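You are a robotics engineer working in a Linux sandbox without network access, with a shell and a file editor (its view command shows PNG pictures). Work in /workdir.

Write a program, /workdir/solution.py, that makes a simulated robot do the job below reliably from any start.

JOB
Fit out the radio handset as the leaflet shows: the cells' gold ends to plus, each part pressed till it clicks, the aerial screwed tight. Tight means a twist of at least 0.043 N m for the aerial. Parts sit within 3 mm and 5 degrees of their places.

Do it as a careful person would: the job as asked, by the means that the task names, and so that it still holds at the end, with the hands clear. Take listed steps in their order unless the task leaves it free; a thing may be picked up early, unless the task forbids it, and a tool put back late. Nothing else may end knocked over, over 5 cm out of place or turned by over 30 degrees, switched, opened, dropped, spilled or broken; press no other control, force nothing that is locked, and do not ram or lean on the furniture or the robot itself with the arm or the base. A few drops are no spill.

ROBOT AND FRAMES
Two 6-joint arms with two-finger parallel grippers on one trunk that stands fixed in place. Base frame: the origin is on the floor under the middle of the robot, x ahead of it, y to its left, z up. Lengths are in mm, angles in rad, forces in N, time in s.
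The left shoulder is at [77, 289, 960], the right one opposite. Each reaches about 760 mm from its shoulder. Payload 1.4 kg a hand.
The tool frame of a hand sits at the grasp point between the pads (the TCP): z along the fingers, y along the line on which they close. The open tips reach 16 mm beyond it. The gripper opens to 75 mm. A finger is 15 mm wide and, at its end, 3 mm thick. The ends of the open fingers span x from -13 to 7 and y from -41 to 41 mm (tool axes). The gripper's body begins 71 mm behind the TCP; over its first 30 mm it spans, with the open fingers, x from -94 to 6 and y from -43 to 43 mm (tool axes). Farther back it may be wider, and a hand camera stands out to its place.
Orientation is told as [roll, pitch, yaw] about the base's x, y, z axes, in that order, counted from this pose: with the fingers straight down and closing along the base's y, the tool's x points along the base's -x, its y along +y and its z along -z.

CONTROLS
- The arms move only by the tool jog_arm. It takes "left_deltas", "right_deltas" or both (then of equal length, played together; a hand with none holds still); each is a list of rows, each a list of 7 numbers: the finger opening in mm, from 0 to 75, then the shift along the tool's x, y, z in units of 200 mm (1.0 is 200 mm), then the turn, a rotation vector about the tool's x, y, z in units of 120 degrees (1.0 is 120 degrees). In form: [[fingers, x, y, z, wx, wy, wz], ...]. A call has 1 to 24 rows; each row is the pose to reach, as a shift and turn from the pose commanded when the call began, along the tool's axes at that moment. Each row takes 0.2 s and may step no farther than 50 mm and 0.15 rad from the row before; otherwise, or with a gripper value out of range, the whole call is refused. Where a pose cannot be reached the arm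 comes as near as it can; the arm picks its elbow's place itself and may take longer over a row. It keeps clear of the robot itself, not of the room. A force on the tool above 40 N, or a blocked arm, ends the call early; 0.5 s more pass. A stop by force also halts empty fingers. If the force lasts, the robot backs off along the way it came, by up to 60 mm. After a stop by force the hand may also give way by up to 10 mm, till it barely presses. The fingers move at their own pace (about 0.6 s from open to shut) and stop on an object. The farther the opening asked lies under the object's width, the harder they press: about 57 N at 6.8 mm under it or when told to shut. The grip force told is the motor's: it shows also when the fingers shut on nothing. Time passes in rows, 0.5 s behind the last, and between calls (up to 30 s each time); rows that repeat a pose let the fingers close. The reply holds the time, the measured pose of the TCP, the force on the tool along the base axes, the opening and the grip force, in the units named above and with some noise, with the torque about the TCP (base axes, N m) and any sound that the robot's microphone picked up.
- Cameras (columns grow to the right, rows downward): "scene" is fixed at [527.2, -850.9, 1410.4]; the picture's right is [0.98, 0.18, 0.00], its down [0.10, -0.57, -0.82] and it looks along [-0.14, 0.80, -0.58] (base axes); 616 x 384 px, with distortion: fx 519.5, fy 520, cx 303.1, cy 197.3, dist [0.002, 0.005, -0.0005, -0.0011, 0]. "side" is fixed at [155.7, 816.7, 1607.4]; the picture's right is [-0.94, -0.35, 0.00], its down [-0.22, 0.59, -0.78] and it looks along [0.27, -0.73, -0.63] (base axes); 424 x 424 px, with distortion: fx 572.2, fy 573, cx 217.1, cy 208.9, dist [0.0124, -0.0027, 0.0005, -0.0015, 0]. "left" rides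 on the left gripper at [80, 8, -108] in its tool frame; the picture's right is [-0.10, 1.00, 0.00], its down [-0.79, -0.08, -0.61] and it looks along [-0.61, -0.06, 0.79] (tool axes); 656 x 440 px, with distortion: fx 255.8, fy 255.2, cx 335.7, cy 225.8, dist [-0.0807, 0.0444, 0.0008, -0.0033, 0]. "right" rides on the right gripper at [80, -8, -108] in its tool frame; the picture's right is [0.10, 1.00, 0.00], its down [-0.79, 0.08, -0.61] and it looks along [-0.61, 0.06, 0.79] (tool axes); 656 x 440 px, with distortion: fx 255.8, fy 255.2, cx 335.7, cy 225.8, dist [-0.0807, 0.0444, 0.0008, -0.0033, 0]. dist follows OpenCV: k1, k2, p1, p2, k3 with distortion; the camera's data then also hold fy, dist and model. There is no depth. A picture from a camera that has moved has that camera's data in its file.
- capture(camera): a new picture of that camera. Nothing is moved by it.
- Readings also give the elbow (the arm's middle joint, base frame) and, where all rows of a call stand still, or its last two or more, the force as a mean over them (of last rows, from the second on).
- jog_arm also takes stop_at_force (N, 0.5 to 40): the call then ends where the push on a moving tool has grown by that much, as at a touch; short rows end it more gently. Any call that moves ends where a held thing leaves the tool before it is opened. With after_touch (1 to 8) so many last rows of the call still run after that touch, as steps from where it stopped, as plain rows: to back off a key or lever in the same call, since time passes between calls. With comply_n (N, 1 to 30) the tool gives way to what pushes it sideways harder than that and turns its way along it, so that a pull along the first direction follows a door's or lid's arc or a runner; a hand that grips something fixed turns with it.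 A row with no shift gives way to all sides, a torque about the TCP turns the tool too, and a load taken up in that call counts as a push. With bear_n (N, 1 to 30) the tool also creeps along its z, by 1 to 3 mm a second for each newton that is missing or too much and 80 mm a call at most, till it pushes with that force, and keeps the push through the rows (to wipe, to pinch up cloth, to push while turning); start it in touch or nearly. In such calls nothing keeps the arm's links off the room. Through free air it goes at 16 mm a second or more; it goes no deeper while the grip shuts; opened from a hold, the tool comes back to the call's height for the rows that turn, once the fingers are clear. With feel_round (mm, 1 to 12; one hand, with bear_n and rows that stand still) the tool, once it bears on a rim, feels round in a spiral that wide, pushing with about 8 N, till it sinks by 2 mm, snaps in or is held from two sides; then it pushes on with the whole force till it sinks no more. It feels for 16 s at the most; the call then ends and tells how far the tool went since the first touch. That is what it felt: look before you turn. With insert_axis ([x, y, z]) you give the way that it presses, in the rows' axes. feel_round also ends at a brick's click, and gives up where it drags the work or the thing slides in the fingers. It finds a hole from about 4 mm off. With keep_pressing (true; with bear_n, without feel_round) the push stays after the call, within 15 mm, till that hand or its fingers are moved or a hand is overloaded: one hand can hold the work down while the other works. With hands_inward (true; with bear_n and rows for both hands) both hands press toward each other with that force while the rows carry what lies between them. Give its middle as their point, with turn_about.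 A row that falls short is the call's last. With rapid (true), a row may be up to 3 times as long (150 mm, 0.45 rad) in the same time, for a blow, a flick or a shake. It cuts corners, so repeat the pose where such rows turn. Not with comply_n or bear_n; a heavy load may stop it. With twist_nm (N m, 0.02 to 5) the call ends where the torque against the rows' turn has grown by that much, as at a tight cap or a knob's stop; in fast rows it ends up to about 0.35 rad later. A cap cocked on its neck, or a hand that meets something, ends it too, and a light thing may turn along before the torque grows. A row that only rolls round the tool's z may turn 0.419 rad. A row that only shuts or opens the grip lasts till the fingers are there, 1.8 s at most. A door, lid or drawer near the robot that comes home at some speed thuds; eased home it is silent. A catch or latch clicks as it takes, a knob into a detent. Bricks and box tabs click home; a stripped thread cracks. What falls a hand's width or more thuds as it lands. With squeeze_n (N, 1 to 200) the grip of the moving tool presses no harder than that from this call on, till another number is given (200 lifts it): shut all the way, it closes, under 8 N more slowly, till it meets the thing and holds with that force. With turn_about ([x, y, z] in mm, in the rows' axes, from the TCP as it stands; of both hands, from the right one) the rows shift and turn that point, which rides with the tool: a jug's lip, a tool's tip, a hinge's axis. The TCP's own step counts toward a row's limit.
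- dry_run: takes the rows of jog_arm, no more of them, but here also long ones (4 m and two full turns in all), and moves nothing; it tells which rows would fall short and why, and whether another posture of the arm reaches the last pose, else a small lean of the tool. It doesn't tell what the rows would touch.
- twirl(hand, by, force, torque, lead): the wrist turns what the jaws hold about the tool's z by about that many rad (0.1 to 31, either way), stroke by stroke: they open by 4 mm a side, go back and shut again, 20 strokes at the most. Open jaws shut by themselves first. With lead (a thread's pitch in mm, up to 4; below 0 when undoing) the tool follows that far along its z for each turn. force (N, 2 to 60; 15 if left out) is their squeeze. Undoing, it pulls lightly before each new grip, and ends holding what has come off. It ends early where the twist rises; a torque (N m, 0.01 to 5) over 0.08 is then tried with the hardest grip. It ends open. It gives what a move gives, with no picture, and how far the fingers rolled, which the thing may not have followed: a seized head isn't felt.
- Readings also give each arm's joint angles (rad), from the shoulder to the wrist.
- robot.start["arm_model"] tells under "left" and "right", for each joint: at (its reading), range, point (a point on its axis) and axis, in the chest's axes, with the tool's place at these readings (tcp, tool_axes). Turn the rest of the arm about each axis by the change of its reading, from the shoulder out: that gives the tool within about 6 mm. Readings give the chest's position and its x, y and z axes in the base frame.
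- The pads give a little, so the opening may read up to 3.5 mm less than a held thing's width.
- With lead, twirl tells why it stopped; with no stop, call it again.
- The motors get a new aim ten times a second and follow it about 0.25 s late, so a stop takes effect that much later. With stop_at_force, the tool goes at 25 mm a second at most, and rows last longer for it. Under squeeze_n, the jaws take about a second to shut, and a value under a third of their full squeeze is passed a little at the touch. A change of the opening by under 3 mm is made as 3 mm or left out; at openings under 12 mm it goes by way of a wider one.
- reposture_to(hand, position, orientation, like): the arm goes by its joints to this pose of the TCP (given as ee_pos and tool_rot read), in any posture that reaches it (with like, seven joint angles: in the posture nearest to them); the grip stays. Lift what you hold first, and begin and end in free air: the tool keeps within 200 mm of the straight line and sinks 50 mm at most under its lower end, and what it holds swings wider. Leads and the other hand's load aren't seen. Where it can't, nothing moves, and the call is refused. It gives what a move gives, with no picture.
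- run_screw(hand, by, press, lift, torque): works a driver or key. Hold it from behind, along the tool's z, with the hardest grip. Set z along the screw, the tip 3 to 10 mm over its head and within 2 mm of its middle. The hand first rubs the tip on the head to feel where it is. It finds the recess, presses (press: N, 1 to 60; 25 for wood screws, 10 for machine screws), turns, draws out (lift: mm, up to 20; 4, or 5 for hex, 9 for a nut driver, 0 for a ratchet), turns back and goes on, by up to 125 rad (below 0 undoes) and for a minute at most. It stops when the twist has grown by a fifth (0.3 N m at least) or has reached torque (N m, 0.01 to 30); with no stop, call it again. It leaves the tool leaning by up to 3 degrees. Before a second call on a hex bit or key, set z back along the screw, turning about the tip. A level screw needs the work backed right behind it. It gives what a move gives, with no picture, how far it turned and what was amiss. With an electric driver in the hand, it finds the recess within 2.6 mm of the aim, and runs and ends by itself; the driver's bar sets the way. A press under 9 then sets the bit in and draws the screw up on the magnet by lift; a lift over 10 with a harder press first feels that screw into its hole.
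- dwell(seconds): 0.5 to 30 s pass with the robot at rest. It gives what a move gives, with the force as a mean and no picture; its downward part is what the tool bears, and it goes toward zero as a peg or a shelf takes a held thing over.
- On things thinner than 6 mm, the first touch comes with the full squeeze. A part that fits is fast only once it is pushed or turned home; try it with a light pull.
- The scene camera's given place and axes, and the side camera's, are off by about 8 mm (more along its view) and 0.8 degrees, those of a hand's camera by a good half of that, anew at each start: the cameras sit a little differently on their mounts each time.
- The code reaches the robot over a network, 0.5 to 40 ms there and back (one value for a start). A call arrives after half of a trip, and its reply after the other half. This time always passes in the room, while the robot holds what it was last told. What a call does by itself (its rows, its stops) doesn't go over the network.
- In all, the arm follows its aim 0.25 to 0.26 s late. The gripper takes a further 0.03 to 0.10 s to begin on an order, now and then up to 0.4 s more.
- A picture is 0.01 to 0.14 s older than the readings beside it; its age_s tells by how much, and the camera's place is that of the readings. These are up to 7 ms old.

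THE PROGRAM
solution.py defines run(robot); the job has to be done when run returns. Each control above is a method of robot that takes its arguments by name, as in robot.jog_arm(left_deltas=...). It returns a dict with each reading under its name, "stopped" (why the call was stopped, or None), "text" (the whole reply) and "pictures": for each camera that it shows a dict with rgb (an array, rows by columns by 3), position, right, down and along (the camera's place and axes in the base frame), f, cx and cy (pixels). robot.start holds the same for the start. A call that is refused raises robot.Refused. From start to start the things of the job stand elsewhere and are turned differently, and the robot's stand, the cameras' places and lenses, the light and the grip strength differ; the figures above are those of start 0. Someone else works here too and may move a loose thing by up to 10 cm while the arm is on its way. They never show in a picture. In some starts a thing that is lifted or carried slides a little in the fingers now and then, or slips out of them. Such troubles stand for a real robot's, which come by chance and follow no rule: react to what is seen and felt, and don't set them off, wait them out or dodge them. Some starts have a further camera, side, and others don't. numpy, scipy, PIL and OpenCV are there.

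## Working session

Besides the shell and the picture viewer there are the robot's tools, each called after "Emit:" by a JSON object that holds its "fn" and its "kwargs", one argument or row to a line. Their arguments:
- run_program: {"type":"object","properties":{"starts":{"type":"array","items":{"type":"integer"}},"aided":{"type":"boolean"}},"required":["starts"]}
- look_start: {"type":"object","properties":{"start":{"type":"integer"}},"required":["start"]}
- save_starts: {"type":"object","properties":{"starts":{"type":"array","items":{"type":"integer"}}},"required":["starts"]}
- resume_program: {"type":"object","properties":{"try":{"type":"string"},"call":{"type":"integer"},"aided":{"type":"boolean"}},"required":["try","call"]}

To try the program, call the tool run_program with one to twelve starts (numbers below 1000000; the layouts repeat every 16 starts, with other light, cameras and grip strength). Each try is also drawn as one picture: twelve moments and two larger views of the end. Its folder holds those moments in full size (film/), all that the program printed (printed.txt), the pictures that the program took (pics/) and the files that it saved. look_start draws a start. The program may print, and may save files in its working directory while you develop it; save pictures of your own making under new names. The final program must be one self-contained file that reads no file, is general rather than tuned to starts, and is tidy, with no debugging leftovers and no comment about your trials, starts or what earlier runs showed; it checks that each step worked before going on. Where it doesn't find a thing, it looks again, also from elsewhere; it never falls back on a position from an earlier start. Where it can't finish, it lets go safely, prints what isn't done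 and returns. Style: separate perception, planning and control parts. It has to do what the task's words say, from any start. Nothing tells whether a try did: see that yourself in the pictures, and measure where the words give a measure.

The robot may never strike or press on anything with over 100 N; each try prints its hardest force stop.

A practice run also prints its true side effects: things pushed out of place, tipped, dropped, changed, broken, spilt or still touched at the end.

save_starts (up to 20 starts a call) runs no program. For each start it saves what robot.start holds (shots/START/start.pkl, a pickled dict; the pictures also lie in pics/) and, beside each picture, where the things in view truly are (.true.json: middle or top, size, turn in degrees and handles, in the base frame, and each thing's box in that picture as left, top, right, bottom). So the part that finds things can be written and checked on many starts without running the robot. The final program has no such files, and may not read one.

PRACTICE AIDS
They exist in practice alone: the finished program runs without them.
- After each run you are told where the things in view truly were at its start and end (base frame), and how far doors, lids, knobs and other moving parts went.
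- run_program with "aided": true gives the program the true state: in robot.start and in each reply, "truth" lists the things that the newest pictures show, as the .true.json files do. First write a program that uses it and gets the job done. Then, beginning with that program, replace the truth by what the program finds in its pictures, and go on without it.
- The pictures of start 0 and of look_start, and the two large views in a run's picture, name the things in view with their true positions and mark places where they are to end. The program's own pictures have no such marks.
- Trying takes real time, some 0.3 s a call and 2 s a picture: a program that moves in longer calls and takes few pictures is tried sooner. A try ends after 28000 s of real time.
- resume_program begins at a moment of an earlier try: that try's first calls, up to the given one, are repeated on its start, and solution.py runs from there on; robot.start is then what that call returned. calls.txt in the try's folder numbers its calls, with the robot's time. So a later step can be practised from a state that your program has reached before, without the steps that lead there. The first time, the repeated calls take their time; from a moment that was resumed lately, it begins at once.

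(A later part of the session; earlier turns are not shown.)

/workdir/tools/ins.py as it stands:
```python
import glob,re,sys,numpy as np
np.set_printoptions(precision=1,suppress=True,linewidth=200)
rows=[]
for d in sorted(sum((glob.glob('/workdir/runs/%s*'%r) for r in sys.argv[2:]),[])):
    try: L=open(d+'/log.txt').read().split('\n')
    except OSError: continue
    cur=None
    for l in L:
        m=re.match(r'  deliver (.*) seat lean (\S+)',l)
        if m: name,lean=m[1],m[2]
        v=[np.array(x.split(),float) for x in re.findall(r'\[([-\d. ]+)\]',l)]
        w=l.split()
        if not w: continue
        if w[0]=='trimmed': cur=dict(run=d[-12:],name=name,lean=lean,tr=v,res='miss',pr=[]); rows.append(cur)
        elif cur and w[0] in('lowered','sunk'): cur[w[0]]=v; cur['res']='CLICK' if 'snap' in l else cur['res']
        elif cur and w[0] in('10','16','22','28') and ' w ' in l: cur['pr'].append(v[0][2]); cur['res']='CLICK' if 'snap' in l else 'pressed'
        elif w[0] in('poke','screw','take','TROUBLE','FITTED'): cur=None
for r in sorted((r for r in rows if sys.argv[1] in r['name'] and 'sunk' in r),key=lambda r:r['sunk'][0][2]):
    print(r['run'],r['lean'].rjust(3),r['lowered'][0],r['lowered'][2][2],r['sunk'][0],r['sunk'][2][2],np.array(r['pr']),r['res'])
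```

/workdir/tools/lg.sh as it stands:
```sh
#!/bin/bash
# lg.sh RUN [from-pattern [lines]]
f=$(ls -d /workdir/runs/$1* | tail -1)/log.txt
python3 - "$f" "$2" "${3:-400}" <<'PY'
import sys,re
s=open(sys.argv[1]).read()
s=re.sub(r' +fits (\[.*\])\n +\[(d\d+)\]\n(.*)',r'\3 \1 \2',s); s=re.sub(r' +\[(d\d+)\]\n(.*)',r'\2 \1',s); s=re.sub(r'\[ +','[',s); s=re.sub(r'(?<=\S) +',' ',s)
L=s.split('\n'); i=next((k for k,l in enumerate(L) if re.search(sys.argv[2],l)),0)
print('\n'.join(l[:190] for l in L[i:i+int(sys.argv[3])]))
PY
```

Emit:
{"fn": "run_program", "kwargs": {
  "starts": [236,252,268,244,243,231,232,233,237,238]
}}

```text
start 236: the program ran to its end; ended at 1109 s after 553 calls; force stops 0; side effects: none; picture: runs/056_start236/film.png
truly, at the start (base frame, mm): radio handset middle [345.0, 84.0, 767.0], turned -147.0 degrees; green cell middle [466.0, -95.0, 747.0], turned 112.0 degrees; green cell middle [300.0, -202.0, 747.0], turned -60.0 degrees; cell cover middle [521.0, 26.0, 752.0], turned -53.0 degrees; crystal middle [550.0, 187.0, 744.0], turned -166.0 degrees; red stick knob middle [538.0, 143.0, 750.0], turned 30.0 degrees; blue stick knob middle [620.0, 81.0, 750.0], turned 153.0 degrees; aerial middle [293.0, -89.0, 798.0], turned -137.0 degrees; cell holder middle [257.0, -51.0, 750.0], turned -137.0 degrees; black two-by-two sloped brick middle [180.0, -216.0, 752.0], turned 52.0 degrees; red two-by-two sloped brick middle [233.0, -269.0, 752.0], turned -135.0 degrees; red two-by-two sloped brick middle [117.0, -279.0, 752.0], turned 47.0 degrees; grey two-by-four building plate middle [170.0, -332.0, 745.0], turned -127.0 degrees; leaflet middle [614.0, -150.0, 873.0], turned -137.0 degrees
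truly, at the end (base frame, mm): radio handset middle [346.0, 84.0, 767.0], turned -146.0 degrees; green cell middle [326.0, 114.0, 782.0], turned -146.0 degrees; green cell middle [343.0, 89.0, 781.0], turned -146.0 degrees; cell cover middle [334.0, 101.0, 782.0], turned 34.0 degrees; crystal middle [402.0, 73.0, 782.0], turned 35.0 degrees; red stick knob middle [391.0, 124.0, 794.0], turned 132.0 degrees; blue stick knob middle [292.0, 57.0, 794.0], turned 68.0 degrees; aerial middle [369.0, 51.0, 825.0], turned -57.0 degrees; red two-by-two sloped brick middle [233.0, -269.0, 752.0], turned -135.0 degrees; grey two-by-four building plate middle [170.0, -332.0, 745.0], turned -127.0 degrees; black two-by-two sloped brick middle [180.0, -216.0, 752.0], turned 52.0 degrees; leaflet middle [201.0, -568.0, 873.0], turned -135.0 degrees; red two-by-two sloped brick middle [117.0, -279.0, 752.0], turned 47.0 degrees; leaflet middle [614.0, -150.0, 873.0], turned -137.0 degrees; cell holder middle [256.0, -49.0, 750.0], turned -137.0 degrees
truly, parts that move: toy wheel turns from 0 (shut) to 360 (open) degrees: 0 at the start, 0 to 0 on the way, 0 at the end
The handset is fitted out.

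start 252: the program ran to its end; ended at 1273 s after 623 calls; force stops 0; side effects: none; picture: runs/056_start252/film.png
truly, at the start (base frame, mm): radio handset middle [345.0, 84.0, 767.0], turned -147.0 degrees; green cell middle [466.0, -95.0, 747.0], turned 112.0 degrees; green cell middle [300.0, -202.0, 747.0], turned -60.0 degrees; cell cover middle [521.0, 26.0, 752.0], turned -53.0 degrees; crystal middle [550.0, 187.0, 744.0], turned -166.0 degrees; red stick knob middle [538.0, 143.0, 750.0], turned 30.0 degrees; blue stick knob middle [620.0, 81.0, 750.0], turned 153.0 degrees; aerial middle [293.0, -89.0, 798.0], turned -137.0 degrees; cell holder middle [257.0, -51.0, 750.0], turned -137.0 degrees; black two-by-two sloped brick middle [180.0, -216.0, 752.0], turned 52.0 degrees; red two-by-two sloped brick middle [233.0, -269.0, 752.0], turned -135.0 degrees; red two-by-two sloped brick middle [117.0, -279.0, 752.0], turned 47.0 degrees; grey two-by-four building plate middle [170.0, -332.0, 745.0], turned -127.0 degrees; leaflet middle [614.0, -150.0, 873.0], turned -137.0 degrees
truly, at the end (base frame, mm): radio handset middle [346.0, 83.0, 767.0], turned -146.0 degrees; green cell middle [326.0, 113.0, 781.0], turned -149.0 degrees; green cell middle [343.0, 88.0, 781.0], turned -146.0 degrees; cell cover middle [334.0, 100.0, 782.0], turned 34.0 degrees; crystal middle [402.0, 71.0, 782.0], turned 34.0 degrees; red stick knob middle [391.0, 123.0, 794.0], turned -38.0 degrees; blue stick knob middle [292.0, 56.0, 794.0], turned 70.0 degrees; aerial middle [369.0, 50.0, 825.0], turned -82.0 degrees; red two-by-two sloped brick middle [233.0, -269.0, 752.0], turned -135.0 degrees; grey two-by-four building plate middle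 [170.0, -332.0, 745.0], turned -127.0 degrees; black two-by-two sloped brick middle [180.0, -216.0, 752.0], turned 52.0 degrees; leaflet middle [201.0, -568.0, 873.0], turned -135.0 degrees; red two-by-two sloped brick middle [117.0, -279.0, 752.0], turned 47.0 degrees; black two-by-two sloped brick middle [127.0, -163.0, 752.0], turned 49.0 degrees; leaflet middle [614.0, -150.0, 873.0], turned -137.0 degrees; cell holder middle [256.0, -49.0, 750.0], turned -137.0 degrees
truly, parts that move: toy wheel turns from 0 (shut) to 360 (open) degrees: 0 at the start, 0 to 0 on the way, 0 at the end
The handset is fitted out.

start 268: the program ran to its end; ended at 1151 s after 571 calls; force stops 0; side effects: none; picture: runs/056_start268/film.png
truly, at the start (base frame, mm): radio handset middle [345.0, 84.0, 767.0], turned -147.0 degrees; green cell middle [466.0, -96.0, 747.0], turned 112.0 degrees; green cell middle [300.0, -202.0, 747.0], turned -60.0 degrees; cell cover middle [521.0, 26.0, 752.0], turned -53.0 degrees; crystal middle [551.0, 187.0, 744.0], turned -166.0 degrees; red stick knob middle [538.0, 143.0, 750.0], turned 30.0 degrees; blue stick knob middle [620.0, 81.0, 750.0], turned 153.0 degrees; aerial middle [293.0, -89.0, 798.0], turned -137.0 degrees; cell holder middle [257.0, -51.0, 750.0], turned -137.0 degrees; black two-by-two sloped brick middle [180.0, -216.0, 752.0], turned 52.0 degrees; red two-by-two sloped brick middle [233.0, -269.0, 752.0], turned -135.0 degrees; black two-by-two sloped brick middle [127.0, -163.0, 752.0], turned 49.0 degrees; leaflet middle [614.0, -150.0, 873.0], turned -137.0 degrees; red two-by-two sloped brick middle [117.0, -279.0, 752.0], turned 47.0 degrees; grey two-by-four building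 plate middle [170.0, -332.0, 745.0], turned -127.0 degrees
truly, at the end (base frame, mm): radio handset middle [345.0, 84.0, 767.0], turned -146.0 degrees; green cell middle [325.0, 114.0, 782.0], turned -150.0 degrees; green cell middle [342.0, 89.0, 781.0], turned -146.0 degrees; cell cover middle [334.0, 101.0, 782.0], turned 34.0 degrees; crystal middle [401.0, 72.0, 782.0], turned 34.0 degrees; red stick knob middle [391.0, 124.0, 794.0], turned -51.0 degrees; blue stick knob middle [291.0, 57.0, 794.0], turned 64.0 degrees; aerial middle [368.0, 50.0, 825.0], turned -54.0 degrees; red two-by-two sloped brick middle [233.0, -269.0, 752.0], turned -135.0 degrees; grey two-by-four building plate middle [170.0, -332.0, 745.0], turned -127.0 degrees; black two-by-two sloped brick middle [180.0, -216.0, 752.0], turned 52.0 degrees; leaflet middle [201.0, -568.0, 873.0], turned -135.0 degrees; red two-by-two sloped brick middle [117.0, -279.0, 752.0], turned 47.0 degrees; black two-by-two sloped brick middle [127.0, -163.0, 752.0], turned 49.0 degrees; leaflet middle [614.0, -150.0, 873.0], turned -137.0 degrees; cell holder middle [256.0, -49.0, 750.0], turned -137.0 degrees
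truly, parts that move: toy wheel turns from 0 (shut) to 360 (open) degrees: 0 at the start, 0 to 0 on the way, 0 at the end
The handset is fitted out.

start 244: the program ran to its end; ended at 1895 s after 968 calls; force stops 0; side effects: none; picture: runs/056_start244/film.png
truly, at the start (base frame, mm): radio handset middle [479.0, -11.0, 767.0], turned 2.0 degrees; green cell middle [612.0, -224.0, 747.0], turned 29.0 degrees; green cell middle [464.0, -132.0, 747.0], turned -8.0 degrees; cell cover middle [570.0, 140.0, 752.0], turned 147.0 degrees; crystal middle [433.0, 95.0, 744.0], turned 85.0 degrees; red stick knob middle [495.0, 205.0, 750.0], turned 173.0 degrees; blue stick knob middle [660.0, 227.0, 750.0], turned -169.0 degrees; aerial middle [527.0, -192.0, 798.0], turned -97.0 degrees; yellow two-by-two sloped brick middle [455.0, -415.0, 752.0], turned 87.0 degrees; black two-by-two sloped brick middle [455.0, -325.0, 752.0], turned 94.0 degrees; red two-by-two sloped brick middle [530.0, -415.0, 752.0], turned 92.0 degrees; toy wheel middle [535.0, -511.0, 754.0], turned to 0.0 degrees (shut 0.0, open 360.0); black two-by-two sloped brick middle [530.0, -325.0, 752.0], turned 97.0 degrees; toy wheel middle [535.0, -609.0, 754.0], turned to 0.0 degrees (shut 0.0, open 360.0); dark grey wheeled base middle [575.0, -560.0, 758.0], turned -90.0 degrees; cell holder middle [475.0, -186.0, 750.0], turned -97.0 degrees
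truly, at the end (base frame, mm): radio handset middle [480.0, -14.0, 767.0], turned 2.0 degrees; green cell middle [482.0, -50.0, 781.0], turned 2.0 degrees; green cell middle [481.0, -20.0, 781.0], turned 0.0 degrees; cell cover middle [481.0, -35.0, 782.0], turned -178.0 degrees; crystal middle [439.0, 26.0, 782.0], turned 2.0 degrees; red stick knob middle [421.0, -24.0, 794.0], turned -19.0 degrees; blue stick knob middle [541.0, -20.0, 794.0], turned 174.0 degrees; aerial middle [479.0, 26.0, 825.0], turned -30.0 degrees; black two-by-two sloped brick middle [455.0, -325.0, 752.0], turned 94.0 degrees; yellow two-by-two sloped brick middle [455.0, -415.0, 752.0], turned 87.0 degrees; cell holder middle [474.0, -186.0, 750.0], turned -97.0 degrees; black two-by-two sloped brick middle [530.0, -325.0, 752.0], turned 97.0 degrees; red two-by-two sloped brick middle [530.0, -415.0, 752.0], turned 92.0 degrees; red two-by-two sloped brick middle [605.0, -325.0, 752.0], turned -90.0 degrees; toy wheel middle [535.0, -511.0, 754.0], turned to 0.0 degrees (shut 0.0, open 360.0)
truly, parts that move: toy wheel turns from 0 (shut) to 360 (open) degrees: 0 at the start, 0 to 0 on the way, 0 at the end; toy wheel turns from 0 (shut) to 360 (open) degrees: 0 at the start, 0 to 0 on the way, 0 at the end; toy wheel turns from 0 (shut) to 360 (open) degrees: 0 at the start, 0 to 0 on the way, 0 at the end
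  TROUBLE the red knob does not enter its seat clock 933.0
The handset is fitted out.

start 243: the program ran to its end; ended at 1088 s after 544 calls; force stops 0; side effects: none; picture: runs/056_start243/film.png
truly, at the start (base frame, mm): radio handset middle [481.0, 114.0, 767.0], turned 8.0 degrees; green cell middle [631.0, -17.0, 747.0], turned 33.0 degrees; green cell middle [500.0, -134.0, 747.0], turned -143.0 degrees; cell cover middle [609.0, 294.0, 752.0], turned 11.0 degrees; crystal middle [394.0, 237.0, 744.0], turned 71.0 degrees; red stick knob middle [559.0, 220.0, 750.0], turned 79.0 degrees; blue stick knob middle [655.0, 172.0, 750.0], turned 148.0 degrees; aerial middle [523.0, -34.0, 798.0], turned -77.0 degrees; cell holder middle [472.0, -45.0, 750.0], turned -77.0 degrees; black two-by-two sloped brick middle [455.0, -225.0, 752.0], turned 94.0 degrees; black two-by-two sloped brick middle [530.0, -225.0, 752.0], turned 97.0 degrees; yellow two-by-two sloped brick middle [455.0, -315.0, 752.0], turned 87.0 degrees; red two-by-two sloped brick middle [530.0, -315.0, 752.0], turned 92.0 degrees; red two-by-two sloped brick middle [605.0, -225.0, 752.0], turned -90.0 degrees; grey two-by-four building plate middle [605.0, -315.0, 745.0], turned -82.0 degrees; toy wheel middle [535.0, -411.0, 754.0], turned to 0.0 degrees (shut 0.0, open 360.0)
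truly, at the end (base frame, mm): radio handset middle [482.0, 113.0, 767.0], turned 7.0 degrees; green cell middle [487.0, 78.0, 781.0], turned 8.0 degrees; green cell middle [483.0, 108.0, 781.0], turned 7.0 degrees; cell cover middle [485.0, 93.0, 782.0], turned 7.0 degrees; crystal middle [438.0, 149.0, 782.0], turned -173.0 degrees; red stick knob middle [424.0, 98.0, 794.0], turned -136.0 degrees; blue stick knob middle [543.0, 113.0, 794.0], turned 131.0 degrees; aerial middle [477.0, 153.0, 825.0], turned -8.0 degrees; yellow two-by-two sloped brick middle [455.0, -315.0, 752.0], turned 87.0 degrees; black two-by-two sloped brick middle [455.0, -225.0, 752.0], turned 94.0 degrees; red two-by-two sloped brick middle [530.0, -315.0, 752.0], turned 92.0 degrees; black two-by-two sloped brick middle [530.0, -225.0, 752.0], turned 97.0 degrees; toy wheel middle [535.0, -411.0, 754.0], turned to 0.0 degrees (shut 0.0, open 360.0); dark grey wheeled base middle [575.0, -460.0, 758.0], turned -90.0 degrees; toy wheel middle [535.0, -509.0, 754.0], turned to 0.0 degrees (shut 0.0, open 360.0); grey two-by-four building plate middle [605.0, -315.0, 745.0], turned -82.0 degrees
truly, parts that move: toy wheel turns from 0 (shut) to 360 (open) degrees: 0 at the start, 0 to 0 on the way, 0 at the end; toy wheel turns from 0 (shut) to 360 (open) degrees: 0 at the start, 0 to 0 on the way, 0 at the end; toy wheel turns from 0 (shut) to 360 (open) degrees: 0 at the start, 0 to 0 on the way, 0 at the end
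  TROUBLE the blue knob is not where it was clock 616.0
  look round 0
The handset is fitted out.

start 231: the program ran to its end; ended at 1067 s after 509 calls; force stops 0; side effects: none; picture: runs/056_start231/film.png
truly, at the start (base frame, mm): radio handset middle [473.0, 34.0, 767.0], turned -89.0 degrees; green cell middle [571.0, -97.0, 747.0], turned 107.0 degrees; green cell middle [590.0, -185.0, 747.0], turned 145.0 degrees; cell cover middle [594.0, 117.0, 752.0], turned -159.0 degrees; crystal middle [519.0, 188.0, 744.0], turned -29.0 degrees; red stick knob middle [392.0, 255.0, 750.0], turned -147.0 degrees; blue stick knob middle [430.0, 161.0, 750.0], turned -45.0 degrees; aerial middle [525.0, -133.0, 798.0], turned -90.0 degrees; yellow two-by-two sloped brick middle [455.0, -365.0, 752.0], turned 87.0 degrees; black two-by-two sloped brick middle [455.0, -275.0, 752.0], turned 94.0 degrees; toy wheel middle [535.0, -461.0, 754.0], turned to 0.0 degrees (shut 0.0, open 360.0); red two-by-two sloped brick middle [530.0, -365.0, 752.0], turned 92.0 degrees; toy wheel middle [535.0, -559.0, 754.0], turned to 0.0 degrees (shut 0.0, open 360.0); dark grey wheeled base middle [575.0, -510.0, 758.0], turned -90.0 degrees; black two-by-two sloped brick middle [530.0, -275.0, 752.0], turned 97.0 degrees; black two-by-four brick middle [530.0, -655.0, 752.0], turned -96.0 degrees
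truly, at the end (base frame, mm): radio handset middle [473.0, 34.0, 767.0], turned -89.0 degrees; green cell middle [467.0, 34.0, 781.0], turned -87.0 degrees; green cell middle [437.0, 33.0, 781.0], turned -86.0 degrees; cell cover middle [452.0, 34.0, 782.0], turned 91.0 degrees; crystal middle [513.0, 74.0, 782.0], turned 90.0 degrees; red stick knob middle [464.0, 94.0, 794.0], turned -15.0 degrees; blue stick knob middle [465.0, -26.0, 794.0], turned -32.0 degrees; aerial middle [513.0, 34.0, 825.0], turned -17.0 degrees; black two-by-two sloped brick middle [455.0, -275.0, 752.0], turned 94.0 degrees; yellow two-by-two sloped brick middle [455.0, -365.0, 752.0], turned 87.0 degrees; black two-by-two sloped brick middle [530.0, -275.0, 752.0], turned 97.0 degrees; red two-by-two sloped brick middle [530.0, -365.0, 752.0], turned 92.0 degrees; cell holder middle [471.0, -133.0, 750.0], turned -90.0 degrees; toy wheel middle [535.0, -461.0, 754.0], turned to 0.0 degrees (shut 0.0, open 360.0); red two-by-two sloped brick middle [605.0, -275.0, 752.0], turned -90.0 degrees; grey two-by-four building plate middle [605.0, -365.0, 745.0], turned -82.0 degrees
truly, parts that move: toy wheel turns from 0 (shut) to 360 (open) degrees: 0 at the start, 0 to 0 on the way, 0 at the end; toy wheel turns from 0 (shut) to 360 (open) degrees: 0 at the start, 0 to 0 on the way, 0 at the end; toy wheel turns from 0 (shut) to 360 (open) degrees: 0 at the start, 0 to 0 on the way, 0 at the end; toy wheel turns from 0 (shut) to 360 (open) degrees: 0 at the start, 0 to 0 on the way, 0 at the end
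The handset is fitted out.

start 232: the program ran to its end; ended at 1113 s after 538 calls; force stops 0; side effects: none; picture: runs/056_start232/film.png
truly, at the start (base frame, mm): radio handset middle [433.0, 53.0, 767.0], turned -86.0 degrees; green cell middle [618.0, 7.0, 747.0], turned 82.0 degrees; green cell middle [599.0, 83.0, 747.0], turned -134.0 degrees; cell cover middle [386.0, 208.0, 752.0], turned 85.0 degrees; crystal middle [485.0, 185.0, 744.0], turned 42.0 degrees; red stick knob middle [549.0, -35.0, 750.0], turned -169.0 degrees; blue stick knob middle [523.0, 110.0, 750.0], turned -114.0 degrees; aerial middle [471.0, -90.0, 798.0], turned -90.0 degrees; cell holder middle [419.0, -90.0, 750.0], turned -90.0 degrees; black two-by-two sloped brick middle [405.0, -275.0, 752.0], turned 94.0 degrees; black two-by-two sloped brick middle [480.0, -275.0, 752.0], turned 97.0 degrees; yellow two-by-two sloped brick middle [405.0, -365.0, 752.0], turned 87.0 degrees; red two-by-two sloped brick middle [555.0, -275.0, 752.0], turned -90.0 degrees; red two-by-two sloped brick middle [480.0, -365.0, 752.0], turned 92.0 degrees; grey two-by-four building plate middle [555.0, -365.0, 745.0], turned -82.0 degrees
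truly, at the end (base frame, mm): radio handset middle [429.0, 53.0, 767.0], turned -87.0 degrees; green cell middle [393.0, 51.0, 782.0], turned -84.0 degrees; green cell middle [423.0, 52.0, 781.0], turned -89.0 degrees; cell cover middle [408.0, 52.0, 782.0], turned 93.0 degrees; crystal middle [468.0, 95.0, 782.0], turned -88.0 degrees; red stick knob middle [418.0, 112.0, 794.0], turned -136.0 degrees; blue stick knob middle [424.0, -8.0, 794.0], turned -127.0 degrees; aerial middle [469.0, 55.0, 825.0], turned 3.0 degrees; black two-by-two sloped brick middle [405.0, -275.0, 752.0], turned 94.0 degrees; yellow two-by-two sloped brick middle [405.0, -365.0, 752.0], turned 87.0 degrees; black two-by-two sloped brick middle [480.0, -275.0, 752.0], turned 97.0 degrees; red two-by-two sloped brick middle [480.0, -365.0, 752.0], turned 92.0 degrees; toy wheel middle [485.0, -461.0, 754.0], turned to 0.0 degrees (shut 0.0, open 360.0); red two-by-two sloped brick middle [555.0, -275.0, 752.0], turned -90.0 degrees; cell holder middle [416.0, -91.0, 750.0], turned -91.0 degrees; grey two-by-four building plate middle [555.0, -365.0, 745.0], turned -82.0 degrees
truly, parts that move: toy wheel turns from 0 (shut) to 360 (open) degrees: 0 at the start, 0 to 0 on the way, 0 at the end
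The handset is fitted out.

start 233: the program ran to its end; ended at 1233 s after 605 calls; force stops 0; side effects: none; picture: runs/056_start233/film.png
truly, at the start (base frame, mm): radio handset middle [490.0, -35.0, 767.0], turned -174.0 degrees; green cell middle [617.0, -245.0, 747.0], turned -139.0 degrees; green cell middle [413.0, -303.0, 747.0], turned 174.0 degrees; cell cover middle [612.0, 108.0, 752.0], turned 169.0 degrees; crystal middle [484.0, 147.0, 744.0], turned 34.0 degrees; red stick knob middle [398.0, 132.0, 750.0], turned -85.0 degrees; blue stick knob middle [507.0, 77.0, 750.0], turned -156.0 degrees; aerial middle [639.0, -173.0, 798.0], turned -89.0 degrees; cell holder middle [587.0, -174.0, 750.0], turned -89.0 degrees; black two-by-two sloped brick middle [455.0, -375.0, 752.0], turned 94.0 degrees; black two-by-two sloped brick middle [530.0, -375.0, 752.0], turned 97.0 degrees
truly, at the end (base frame, mm): radio handset middle [491.0, -36.0, 767.0], turned -173.0 degrees; green cell middle [487.0, -1.0, 781.0], turned -172.0 degrees; green cell middle [490.0, -30.0, 781.0], turned -175.0 degrees; cell cover middle [488.0, -15.0, 782.0], turned -173.0 degrees; crystal middle [536.0, -72.0, 782.0], turned 7.0 degrees; red stick knob middle [550.0, -21.0, 794.0], turned -29.0 degrees; blue stick knob middle [430.0, -36.0, 794.0], turned 15.0 degrees; aerial middle [496.0, -76.0, 825.0], turned -20.0 degrees; black two-by-two sloped brick middle [455.0, -375.0, 752.0], turned 94.0 degrees; yellow two-by-two sloped brick middle [455.0, -465.0, 752.0], turned 87.0 degrees; black two-by-two sloped brick middle [530.0, -375.0, 752.0], turned 97.0 degrees; red two-by-two sloped brick middle [530.0, -465.0, 752.0],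 turned 92.0 degrees; red two-by-two sloped brick middle [605.0, -375.0, 752.0], turned -90.0 degrees
truly, parts that move: toy wheel turns from 0 (shut) to 360 (open) degrees: 0 at the start, 0 to 0 on the way, 0 at the end
  TROUBLE the crystal is not where it was clock 405.9
  look round 0
The handset is fitted out.

start 237: the program ran to its end; ended at 1042 s after 514 calls; force stops 0; side effects: none; picture: runs/056_start237/film.png
truly, at the start (base frame, mm): radio handset middle [455.0, 110.0, 767.0], turned -90.0 degrees; green cell middle [595.0, -16.0, 747.0], turned 80.0 degrees; green cell middle [382.0, -3.0, 747.0], turned -161.0 degrees; cell cover middle [575.0, 86.0, 752.0], turned -170.0 degrees; crystal middle [347.0, 275.0, 744.0], turned 98.0 degrees; red stick knob middle [498.0, 254.0, 750.0], turned -41.0 degrees; blue stick knob middle [342.0, 68.0, 750.0], turned -90.0 degrees; aerial middle [514.0, -124.0, 798.0], turned -112.0 degrees; yellow two-by-two sloped brick middle [405.0, -315.0, 752.0], turned 87.0 degrees; toy wheel middle [485.0, -411.0, 754.0], turned to 0.0 degrees (shut 0.0, open 360.0); red two-by-two sloped brick middle [480.0, -315.0, 752.0], turned 92.0 degrees; black two-by-two sloped brick middle [405.0, -225.0, 752.0], turned 94.0 degrees; toy wheel middle [485.0, -509.0, 754.0], turned to 0.0 degrees (shut 0.0, open 360.0); dark grey wheeled base middle [525.0, -460.0, 758.0], turned -90.0 degrees; black two-by-two sloped brick middle [480.0, -225.0, 752.0], turned 97.0 degrees; toy wheel middle [565.0, -411.0, 754.0], turned to 0.0 degrees (shut 0.0, open 360.0)
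truly, at the end (base frame, mm): radio handset middle [452.0, 106.0, 767.0], turned -90.0 degrees; green cell middle [416.0, 106.0, 782.0], turned -92.0 degrees; green cell middle [446.0, 106.0, 781.0], turned -90.0 degrees; cell cover middle [431.0, 106.0, 782.0], turned 90.0 degrees; crystal middle [493.0, 145.0, 782.0], turned 89.0 degrees; red stick knob middle [444.0, 166.0, 794.0], turned -113.0 degrees; blue stick knob middle [444.0, 46.0, 794.0], turned -159.0 degrees; aerial middle [492.0, 105.0, 825.0], turned -68.0 degrees; yellow two-by-two sloped brick middle [405.0, -315.0, 752.0], turned 87.0 degrees; black two-by-two sloped brick middle [405.0, -225.0, 752.0], turned 94.0 degrees; red two-by-two sloped brick middle [480.0, -315.0, 752.0], turned 92.0 degrees; black two-by-two sloped brick middle [480.0, -225.0, 752.0], turned 97.0 degrees; toy wheel middle [485.0, -411.0, 754.0], turned to 0.0 degrees (shut 0.0, open 360.0); dark grey wheeled base middle [525.0, -460.0, 758.0], turned -90.0 degrees; grey two-by-four building plate middle [555.0, -315.0, 745.0], turned -82.0 degrees; red two-by-two sloped brick middle [555.0, -225.0, 752.0], turned -90.0 degrees
truly, parts that move: toy wheel turns from 0 (shut) to 360 (open) degrees: 0 at the start, 0 to 0 on the way, 0 at the end; toy wheel turns from 0 (shut) to 360 (open) degrees: 0 at the start, 0 to 0 on the way, 0 at the end; toy wheel turns from 0 (shut) to 360 (open) degrees: 0 at the start, 0 to 0 on the way, 0 at the end; toy wheel turns from 0 (shut) to 360 (open) degrees: 0 at the start, 0 to 0 on the way, 0 at the end
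The handset is fitted out.

start 238: the program ran to its end; ended at 1104 s after 540 calls; force stops 0; side effects: none; picture: runs/056_start238/film.png
truly, at the start (base frame, mm): radio handset middle [469.0, 9.0, 767.0], turned -80.0 degrees; green cell middle [621.0, -68.0, 747.0], turned 102.0 degrees; green cell middle [625.0, -181.0, 747.0], turned -158.0 degrees; cell cover middle [602.0, 96.0, 752.0], turned 102.0 degrees; crystal middle [368.0, 63.0, 744.0], turned -11.0 degrees; red stick knob middle [533.0, 244.0, 750.0], turned 14.0 degrees; blue stick knob middle [445.0, 133.0, 750.0], turned -122.0 degrees; aerial middle [518.0, -165.0, 798.0], turned -92.0 degrees; cell holder middle [466.0, -163.0, 750.0], turned -92.0 degrees; black two-by-two sloped brick middle [455.0, -325.0, 752.0], turned 94.0 degrees; black two-by-two sloped brick middle [530.0, -325.0, 752.0], turned 97.0 degrees; yellow two-by-two sloped brick middle [455.0, -415.0, 752.0], turned 87.0 degrees; red two-by-two sloped brick middle [530.0, -415.0, 752.0], turned 92.0 degrees; red two-by-two sloped brick middle [605.0, -325.0, 752.0], turned -90.0 degrees
truly, at the end (base frame, mm): radio handset middle [469.0, 10.0, 767.0], turned -79.0 degrees; green cell middle [463.0, 9.0, 781.0], turned -78.0 degrees; green cell middle [434.0, 3.0, 781.0], turned -81.0 degrees; cell cover middle [448.0, 6.0, 782.0], turned 101.0 degrees; crystal middle [501.0, 57.0, 782.0], turned -79.0 degrees; red stick knob middle [450.0, 67.0, 794.0], turned -57.0 degrees; blue stick knob middle [473.0, -51.0, 794.0], turned -175.0 degrees; aerial middle [508.0, 18.0, 825.0], turned -23.0 degrees; black two-by-two sloped brick middle [455.0, -325.0, 752.0], turned 94.0 degrees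; yellow two-by-two sloped brick middle [455.0, -415.0, 752.0], turned 87.0 degrees; black two-by-two sloped brick middle [530.0, -325.0, 752.0], turned 97.0 degrees; cell holder middle [464.0, -164.0, 750.0], turned -92.0 degrees; red two-by-two sloped brick middle [530.0, -415.0, 752.0], turned 92.0 degrees; red two-by-two sloped brick middle [605.0, -325.0, 752.0], turned -90.0 degrees; toy wheel middle [535.0, -511.0, 754.0], turned to 0.0 degrees (shut 0.0, open 360.0)
truly, parts that move: toy wheel turns from 0 (shut) to 360 (open) degrees: 0 at the start, 0 to 0 on the way, 0 at the end
The handset is fitted out.
```

```bash
cd /workdir; cp -r src tmp/src_v8; python3 tools/ins.py knob 056 | cut -c1-130; tools/lg.sh 056_start244 'take red' 60 | grep -v ' trim \|path'
```

```text
056_start268  30 [1.8 1.4 7.1] 1.4 [ 2.6  2.1 -1.7] 7.8 [-2.  -3.8] CLICK
056_start236  30 [2.  1.1 7. ] 1.5 [ 2.7  1.1 -1.5] 3.7 [-2.2 -3.2 -5.3] CLICK
056_start252  30 [0.7 1.5 6.1] 0.7 [ 1.7  1.6 -1.5] 4.0 [-2.2 -3.3 -5.1] CLICK
056_start252   0 [-0.  -0.5  7.3] 1.2 [ 0.  -0.1 -0.6] 4.5 [-1.5 -2.5 -4.7] CLICK
056_start268   0 [-0.4 -0.1  6.8] -0.2 [-0.3  0.1 -0.4] 3.9 [-1.3 -2.5 -4.5] CLICK
056_start244  30 [ 3.5 -1.   8. ] 1.0 [ 3.6 -1.3 -0.2] 1.1 [ -3.2  -7.  -10.4 -16.9] CLICK
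056_start236   0 [ 0.7 -0.3  8. ] 2.0 [1.6 0.6 0.3] 3.4 [-0.4 -1.9 -3.8] CLICK
056_start232   0 [ 0.4 -0.3  9. ] 0.2 [ 0.4 -0.1  0.8] 3.5 [-0.3 -1.4 -4.6] CLICK
056_start243  -0 [-0.3  0.3  8. ] 1.4 [0.3 0.9 0.8] 3.1 [-0.1 -0.5 -1.4 -4.7] CLICK
056_start244  -0 [0.5 1.6 5.7] 1.1 [1.4 1.7 0.8] 2.7 [-1.1 -2.7 -5.4] CLICK
056_start231  -0 [ 0.1 -0.5  7.9] 0.7 [ 0.5 -0.5  0.9] 3.0 [-0.3 -1.6 -3.6] CLICK
056_start231  -8 [ 0.1 -1.   5.4] 1.0 [-0.1 -0.1  0.9] 3.2 [-0.9 -2.4 -4.7] CLICK
056_start237   8 [-1.8 -0.   7.9] 0.0 [-0.9 -0.5  0.9] 2.8 [-0.3 -2.  -4.2] CLICK
056_start243  23 [-0.6 -0.2  8.2] 1.3 [-0.   0.9  1. ] 2.1 [-0.1 -1.2 -4.8] CLICK
056_start237   8 [-0.6 -1.   7.9] 1.0 [-1.2 -0.8  1.2] 3.4 [ 0.6 -0.7 -2.8] CLICK
056_start238   7 [-0.3 -0.8  7.6] 2.1 [-1.2  0.4  1.4] 3.3 [ 0.  -1.3 -4.1] CLICK
056_start232  23 [ 0.7 -0.8  5.4] 1.1 [ 0.5 -0.1  1.5] 2.5 [-0.4 -2.3 -6.4] CLICK
056_start233   0 [-1.3 -1.3  6.7] 0.4 [0.1 0.5 1.5] 2.4 [-0.1 -1.8 -4.  -7.6] CLICK
056_start233  31 [ 0.9 -1.1  4.8] 0.0 [1.5 0.1 1.6] 2.1 [-1.1 -5.1] CLICK
056_start238  23 [-1.4 -0.9  4.7] 0.3 [-1.2  0.1  1.9] 2.4 [-0.5 -2.5 -6.1] CLICK
056_start236  30 [0.5 0.  7.2] 1.7 [ 0.5 -0.4  6.1] 10.7 [] miss
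056_start236  30 [-0.8 -1.3  7.5] 2.2 [ 0.7 -1.3  6.1] 11.1 [] miss
056_start236  30 [-1.5 -1.5  7.3] 2.4 [ 0.4 -1.6  6.2] 11.1 [] miss
056_start236  30 [ 0.7 -1.2  7.5] 2.3 [ 1.2 -1.5  6.3] 11.2 [] miss
056_start252  30 [-0.1  0.5  7.6] 1.0 [0.5 0.2 6.3] 12.5 [] miss
056_start236  30 [1.2 0.7 7.3] 1.9 [2.5 0.8 6.4] 10.8 [] miss
056_start236  30 [-0.5 -0.1  7.8] 1.4 [ 1.  -0.   6.4] 11.9 [] miss
056_start244  30 [-0.6 -1.6  7.2] 0.6 [ 0.2 -4.1  6.4] 6.7 [] miss
056_start268  30 [-1.7 -1.   7.6] 1.8 [ 0.2 -1.2  6.4] 13.1 [] miss
056_start252  30 [ 0.3 -0.9  7.8] 1.7 [1.2 0.5 6.5] 12.5 [] miss
056_start252  30 [1.8 0.4 7.4] 1.2 [3.2 0.2 6.5] 11.7 [] miss
056_start268  30 [ 0.1 -0.6  7.7] 2.2 [ 1.5 -0.9  6.5] 11.9 [] miss
056_start268  30 [ 1.1 -0.   7.8] 2.1 [ 2.3 -0.   6.5] 12.3 [] miss
056_start268  30 [2.6 1.  7.7] 1.7 [3.7 0.7 6.5] 12.2 [] miss
056_start252  30 [0.9 0.1 7.7] 1.7 [ 1.8 -0.1  6.6] 12.2 [] miss
056_start252  30 [-0.5 -0.8  7.8] 1.9 [-0.4 -0.9  6.6] 11.0 [] miss
056_start268  30 [-0.9 -1.4  8. ] 2.4 [ 1.1 -1.5  6.6] 12.5 [] miss
056_start252  30 [-2.1 -1.2  7.6] 2.3 [-0.5 -1.3  6.7] 11.5 [] miss
056_start244  30 [0.3 0.6 7.6] 2.2 [ 0.3 -1.   6.8] 5.6 [] miss
056_start268  30 [0.2 0.4 7.8] 3.6 [1.6 0.8 6.8] 14.1 [] miss
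056_start244  30 [ 1.7 -1.9  8.2] 1.5 [ 6.7 -5.6  6.9] 2.1 [] miss
056_start244  30 [-1.2 -0.8  7.7] 0.3 [-0.2 -3.   6.9] 9.6 [] miss
056_start244  30 [ 2.  -0.6  7.5] 0.2 [ 2.3 -3.9  6.9] 2.4 [] miss
056_start244  30 [0.1 0.9 7.9] 1.7 [ 3.  -4.5  7. ] 3.5 [] miss
056_start244  30 [-1.   2.2  8.5] 0.0 [-1.   2.2  7. ] 8.5 [] miss
056_start244  30 [ 0.6 -0.5  7.6] 2.7 [ 4.1 -6.6  7.1] 2.6 [] miss
056_start244  30 [-1.6 -0.2  7.8] 0.4 [ 0.7 -3.2  7.1] 3.8 [] miss
056_start244  30 [-1.8  0.3  7.6] 0.4 [-0.1 -2.2  7.1] 2.2 [] miss
056_start244  30 [-2.   1.5  8.3] 1.1 [ 0.6 -1.8  7.2] 2.2 [] miss
056_start252   0 [ 0.7 -0.6  8.1] 1.2 [ 1.2 -0.3  7.3] 7.9 [] miss
056_start268   0 [ 0.9 -0.5  8.4] 3.0 [0.8 0.2 7.6] 11.3 [] miss
056_start237   8 [0.  0.1 9.5] 3.3 [ 0.5 -0.   8.8] 8.6 [] miss
056_start244  -0 [ 2.  -2.2  9.4] 3.0 [ 3.3 -1.7  8.8] 8.5 [] miss
056_start244  -0 [-0.7  0.4  9.4] 2.0 [-0.3  0.5  8.8] 6.5 [] miss
056_start238  23 [ 0.4 -0.1 10. ] 2.3 [-0.3  0.9  9.2] 8.4 [] miss
056_start237   8 [-0.1  0.4  9.9] 4.0 [1.1 0.4 9.3] 10.6 [] miss
056_start233   0 [-0.2  0.6  9.8] 3.7 [-0.1  1.6  9.5] 10.2 [] miss
056_start238   7 [ 1.3  0.6 10.1] 2.3 [0.5 1.4 9.5] 8.0 [] miss
056_start233  31 [-0.4  0.8 10.2] 2.2 [-4.6  4.4  9.7] 6.2 [] miss
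056_start233   0 [ 1.2  0.3 10.3] 3.3 [2.2 1.5 9.7] 8.1 [] miss
056_start233   0 [-0.1 -0.1 10. ] 3.3 [0.5 1.6 9.8] 8.4 [] miss
056_start244  -1 [ 2.5  0.7 13. ] 6.5 [ 3.7 -0.3 13.2] 11.5 [] miss
056_start244  -1 [-0.2  0.4 13.4] 5.6 [ 0.6 -1.  13.3] 10.8 [] miss
056_start244  -1 [-1.9  0.7 13.4] 7.7 [-0.7  0.6 13.5] 10.3 [] miss
056_start244  -1 [ 0.7  1.5 13.4] 6.7 [ 1.3  0.2 13.5] 10.3 [] miss
056_start244  -1 [-2.4 -1.8 13.4] 5.8 [-1.  -1.9 13.5] 12.3 [] miss
056_start244  -1 [ 1.4  2.  13.1] 6.3 [ 2.8  1.8 13.6] 12.2 [] miss
056_start244  -1 [-1.   1.4 13.4] 5.9 [-0.3  0.7 13.7] 11.5 [] miss
056_start244  -1 [-0.5 -2.3 13.7] 7.2 [ 1.2 -2.8 14.1] 12.1 [] miss
056_start244  -1 [ 1.9 -1.8 15. ] 6.9 [ 3.5 -2.4 15.5] 12.3 [] miss
056_start244  -1 [ 0.9  0.3 15. ] 8.4 [ 2.5 -0.1 15.7] 12.2 [] miss
056_start244  -1 [-0.8 -0.8 15.1] 8.6 [ 0.4 -1.5 15.7] 11.7 [] miss
056_start244  -1 [ 2.3 -1.4 15.2] 8.7 [ 2.9 -2.5 15.9] 13.0 [] miss
056_start244  -1 [ 1.2 -1.8 15.2] 7.5 [ 2.5 -2.6 16. ] 12.7 [] miss
056_start244  -1 [-0.  -0.8 15.6] 7.3 [ 0.6 -2.3 16. ] 12.8 [] miss
  take red knob left cost 1.2 lean 0 skew 0.0 opening 38 [488.6 203.5 758.2]
    part [4.8 -1.1 -0.0 0.0 -0.0 -3.0] d027
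    part [-0.0 -0.5 -0.1 0.0 -0.0 -0.6] d028
    width 15.8 of 17.5 [-0.6 -1.0 0.1 -0.0 -0.2 -0.5]
    held False [-0.2 0.5 0.4] [-0.2 -0.7 0.0] w 15.8 [0.93, 0.83, 0.83, 0.83] d029
  @268 
  deliver red knob seat lean -1 [420.2 -20.7 812.4] cost 1
    held False [0.6 -0.4 0.3] [0.3 -0.1 -0.0] w 15.7 [1.0, 0.83, 0.83, 0.83] d030
    handset moved [-1.1 0.5 -0.3 -0.2 -0.4 0.1]
    held False [0.3 0.4 0.0] [-0.2 0.6 -0.0] w 15.7 [1.0, 0.83, 0.83, 0.83] d031
    handset moved [2.6 -2.7 0.8 -0.1 -0.0 -0.0]
    held False [-0.1 -0.0 -0.1] [-0.1 -0.0 0.0] w 15.7 [0.82, 0.66, 0.66, 0.66] d032
    handset moved [-0.9 0.9 -0.3 0.1 0.1 0.0]
    trimmed [2.3 -2.1 17.9] [-0.0 0.1 0.0] [-1.0 0.8 0.1] w 15.7 
    lowered [1.9 -1.8 15.0] [0.2 0.5 0.1] [-7.0 4.6 6.9] w 15.7 
    sunk [3.5 -2.4 15.5] [-0.5 0.2 0.4] [4.1 -1.9 12.3] w 15.7 
    try [0.0 0.0] sight [0.8 0.5] height 15.5
    pull [1.3 -1.2 24.1] [0.2 1.3 24.5] [-1.8 0.8 -1.4]
    held False [0.1 -0.0 0.1] [0.1 0.0 -0.0] w 15.7 [1.0, 0.73, 0.73, 0.73] d033
    handset moved [0.6 -0.5 -0.0 0.0 0.1 -0.0]
    trimmed [2.9 -1.5 18.6] [0.0 -1.0 -0.0] [-2.7 1.9 -0.5] w 15.1 
    lowered [2.3 -1.4 15.2] [0.3 -0.6 -0.0] [-5.0 4.1 8.7] w 15.1 
    sunk [2.9 -2.5 15.9] [-0.2 -1.0 -0.0] [4.1 -1.3 13.0] w 15.1 
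    try [-0.5 0.5] sight [0.8 0.5] height 15.9
    pull [1.7 0.1 21.7] [-0.4 1.5 22.5] [-1.4 1.4 -1.5]
    held None [0.0 0.0 0.0] [0.0 0.0 0.0] w 15.1 [0.0, -0.15, -0.15, -0.15] d034
    handset moved [-0.3 0.1 -0.0 0.0 -0.1 0.1]
    trimmed [1.7 -1.2 18.3] [-0.0 -0.3 -0.1] [-2.6 1.8 0.2] w 15.1 
    lowered [1.2 -1.8 15.2] [0.1 0.2 -0.1] [-6.4 4.5 7.5] w 15.1 
    sunk [2.5 -2.6 16.0] [-0.6 -0.1 0.1] [3.6 -1.6 12.7] w 15.1 
```

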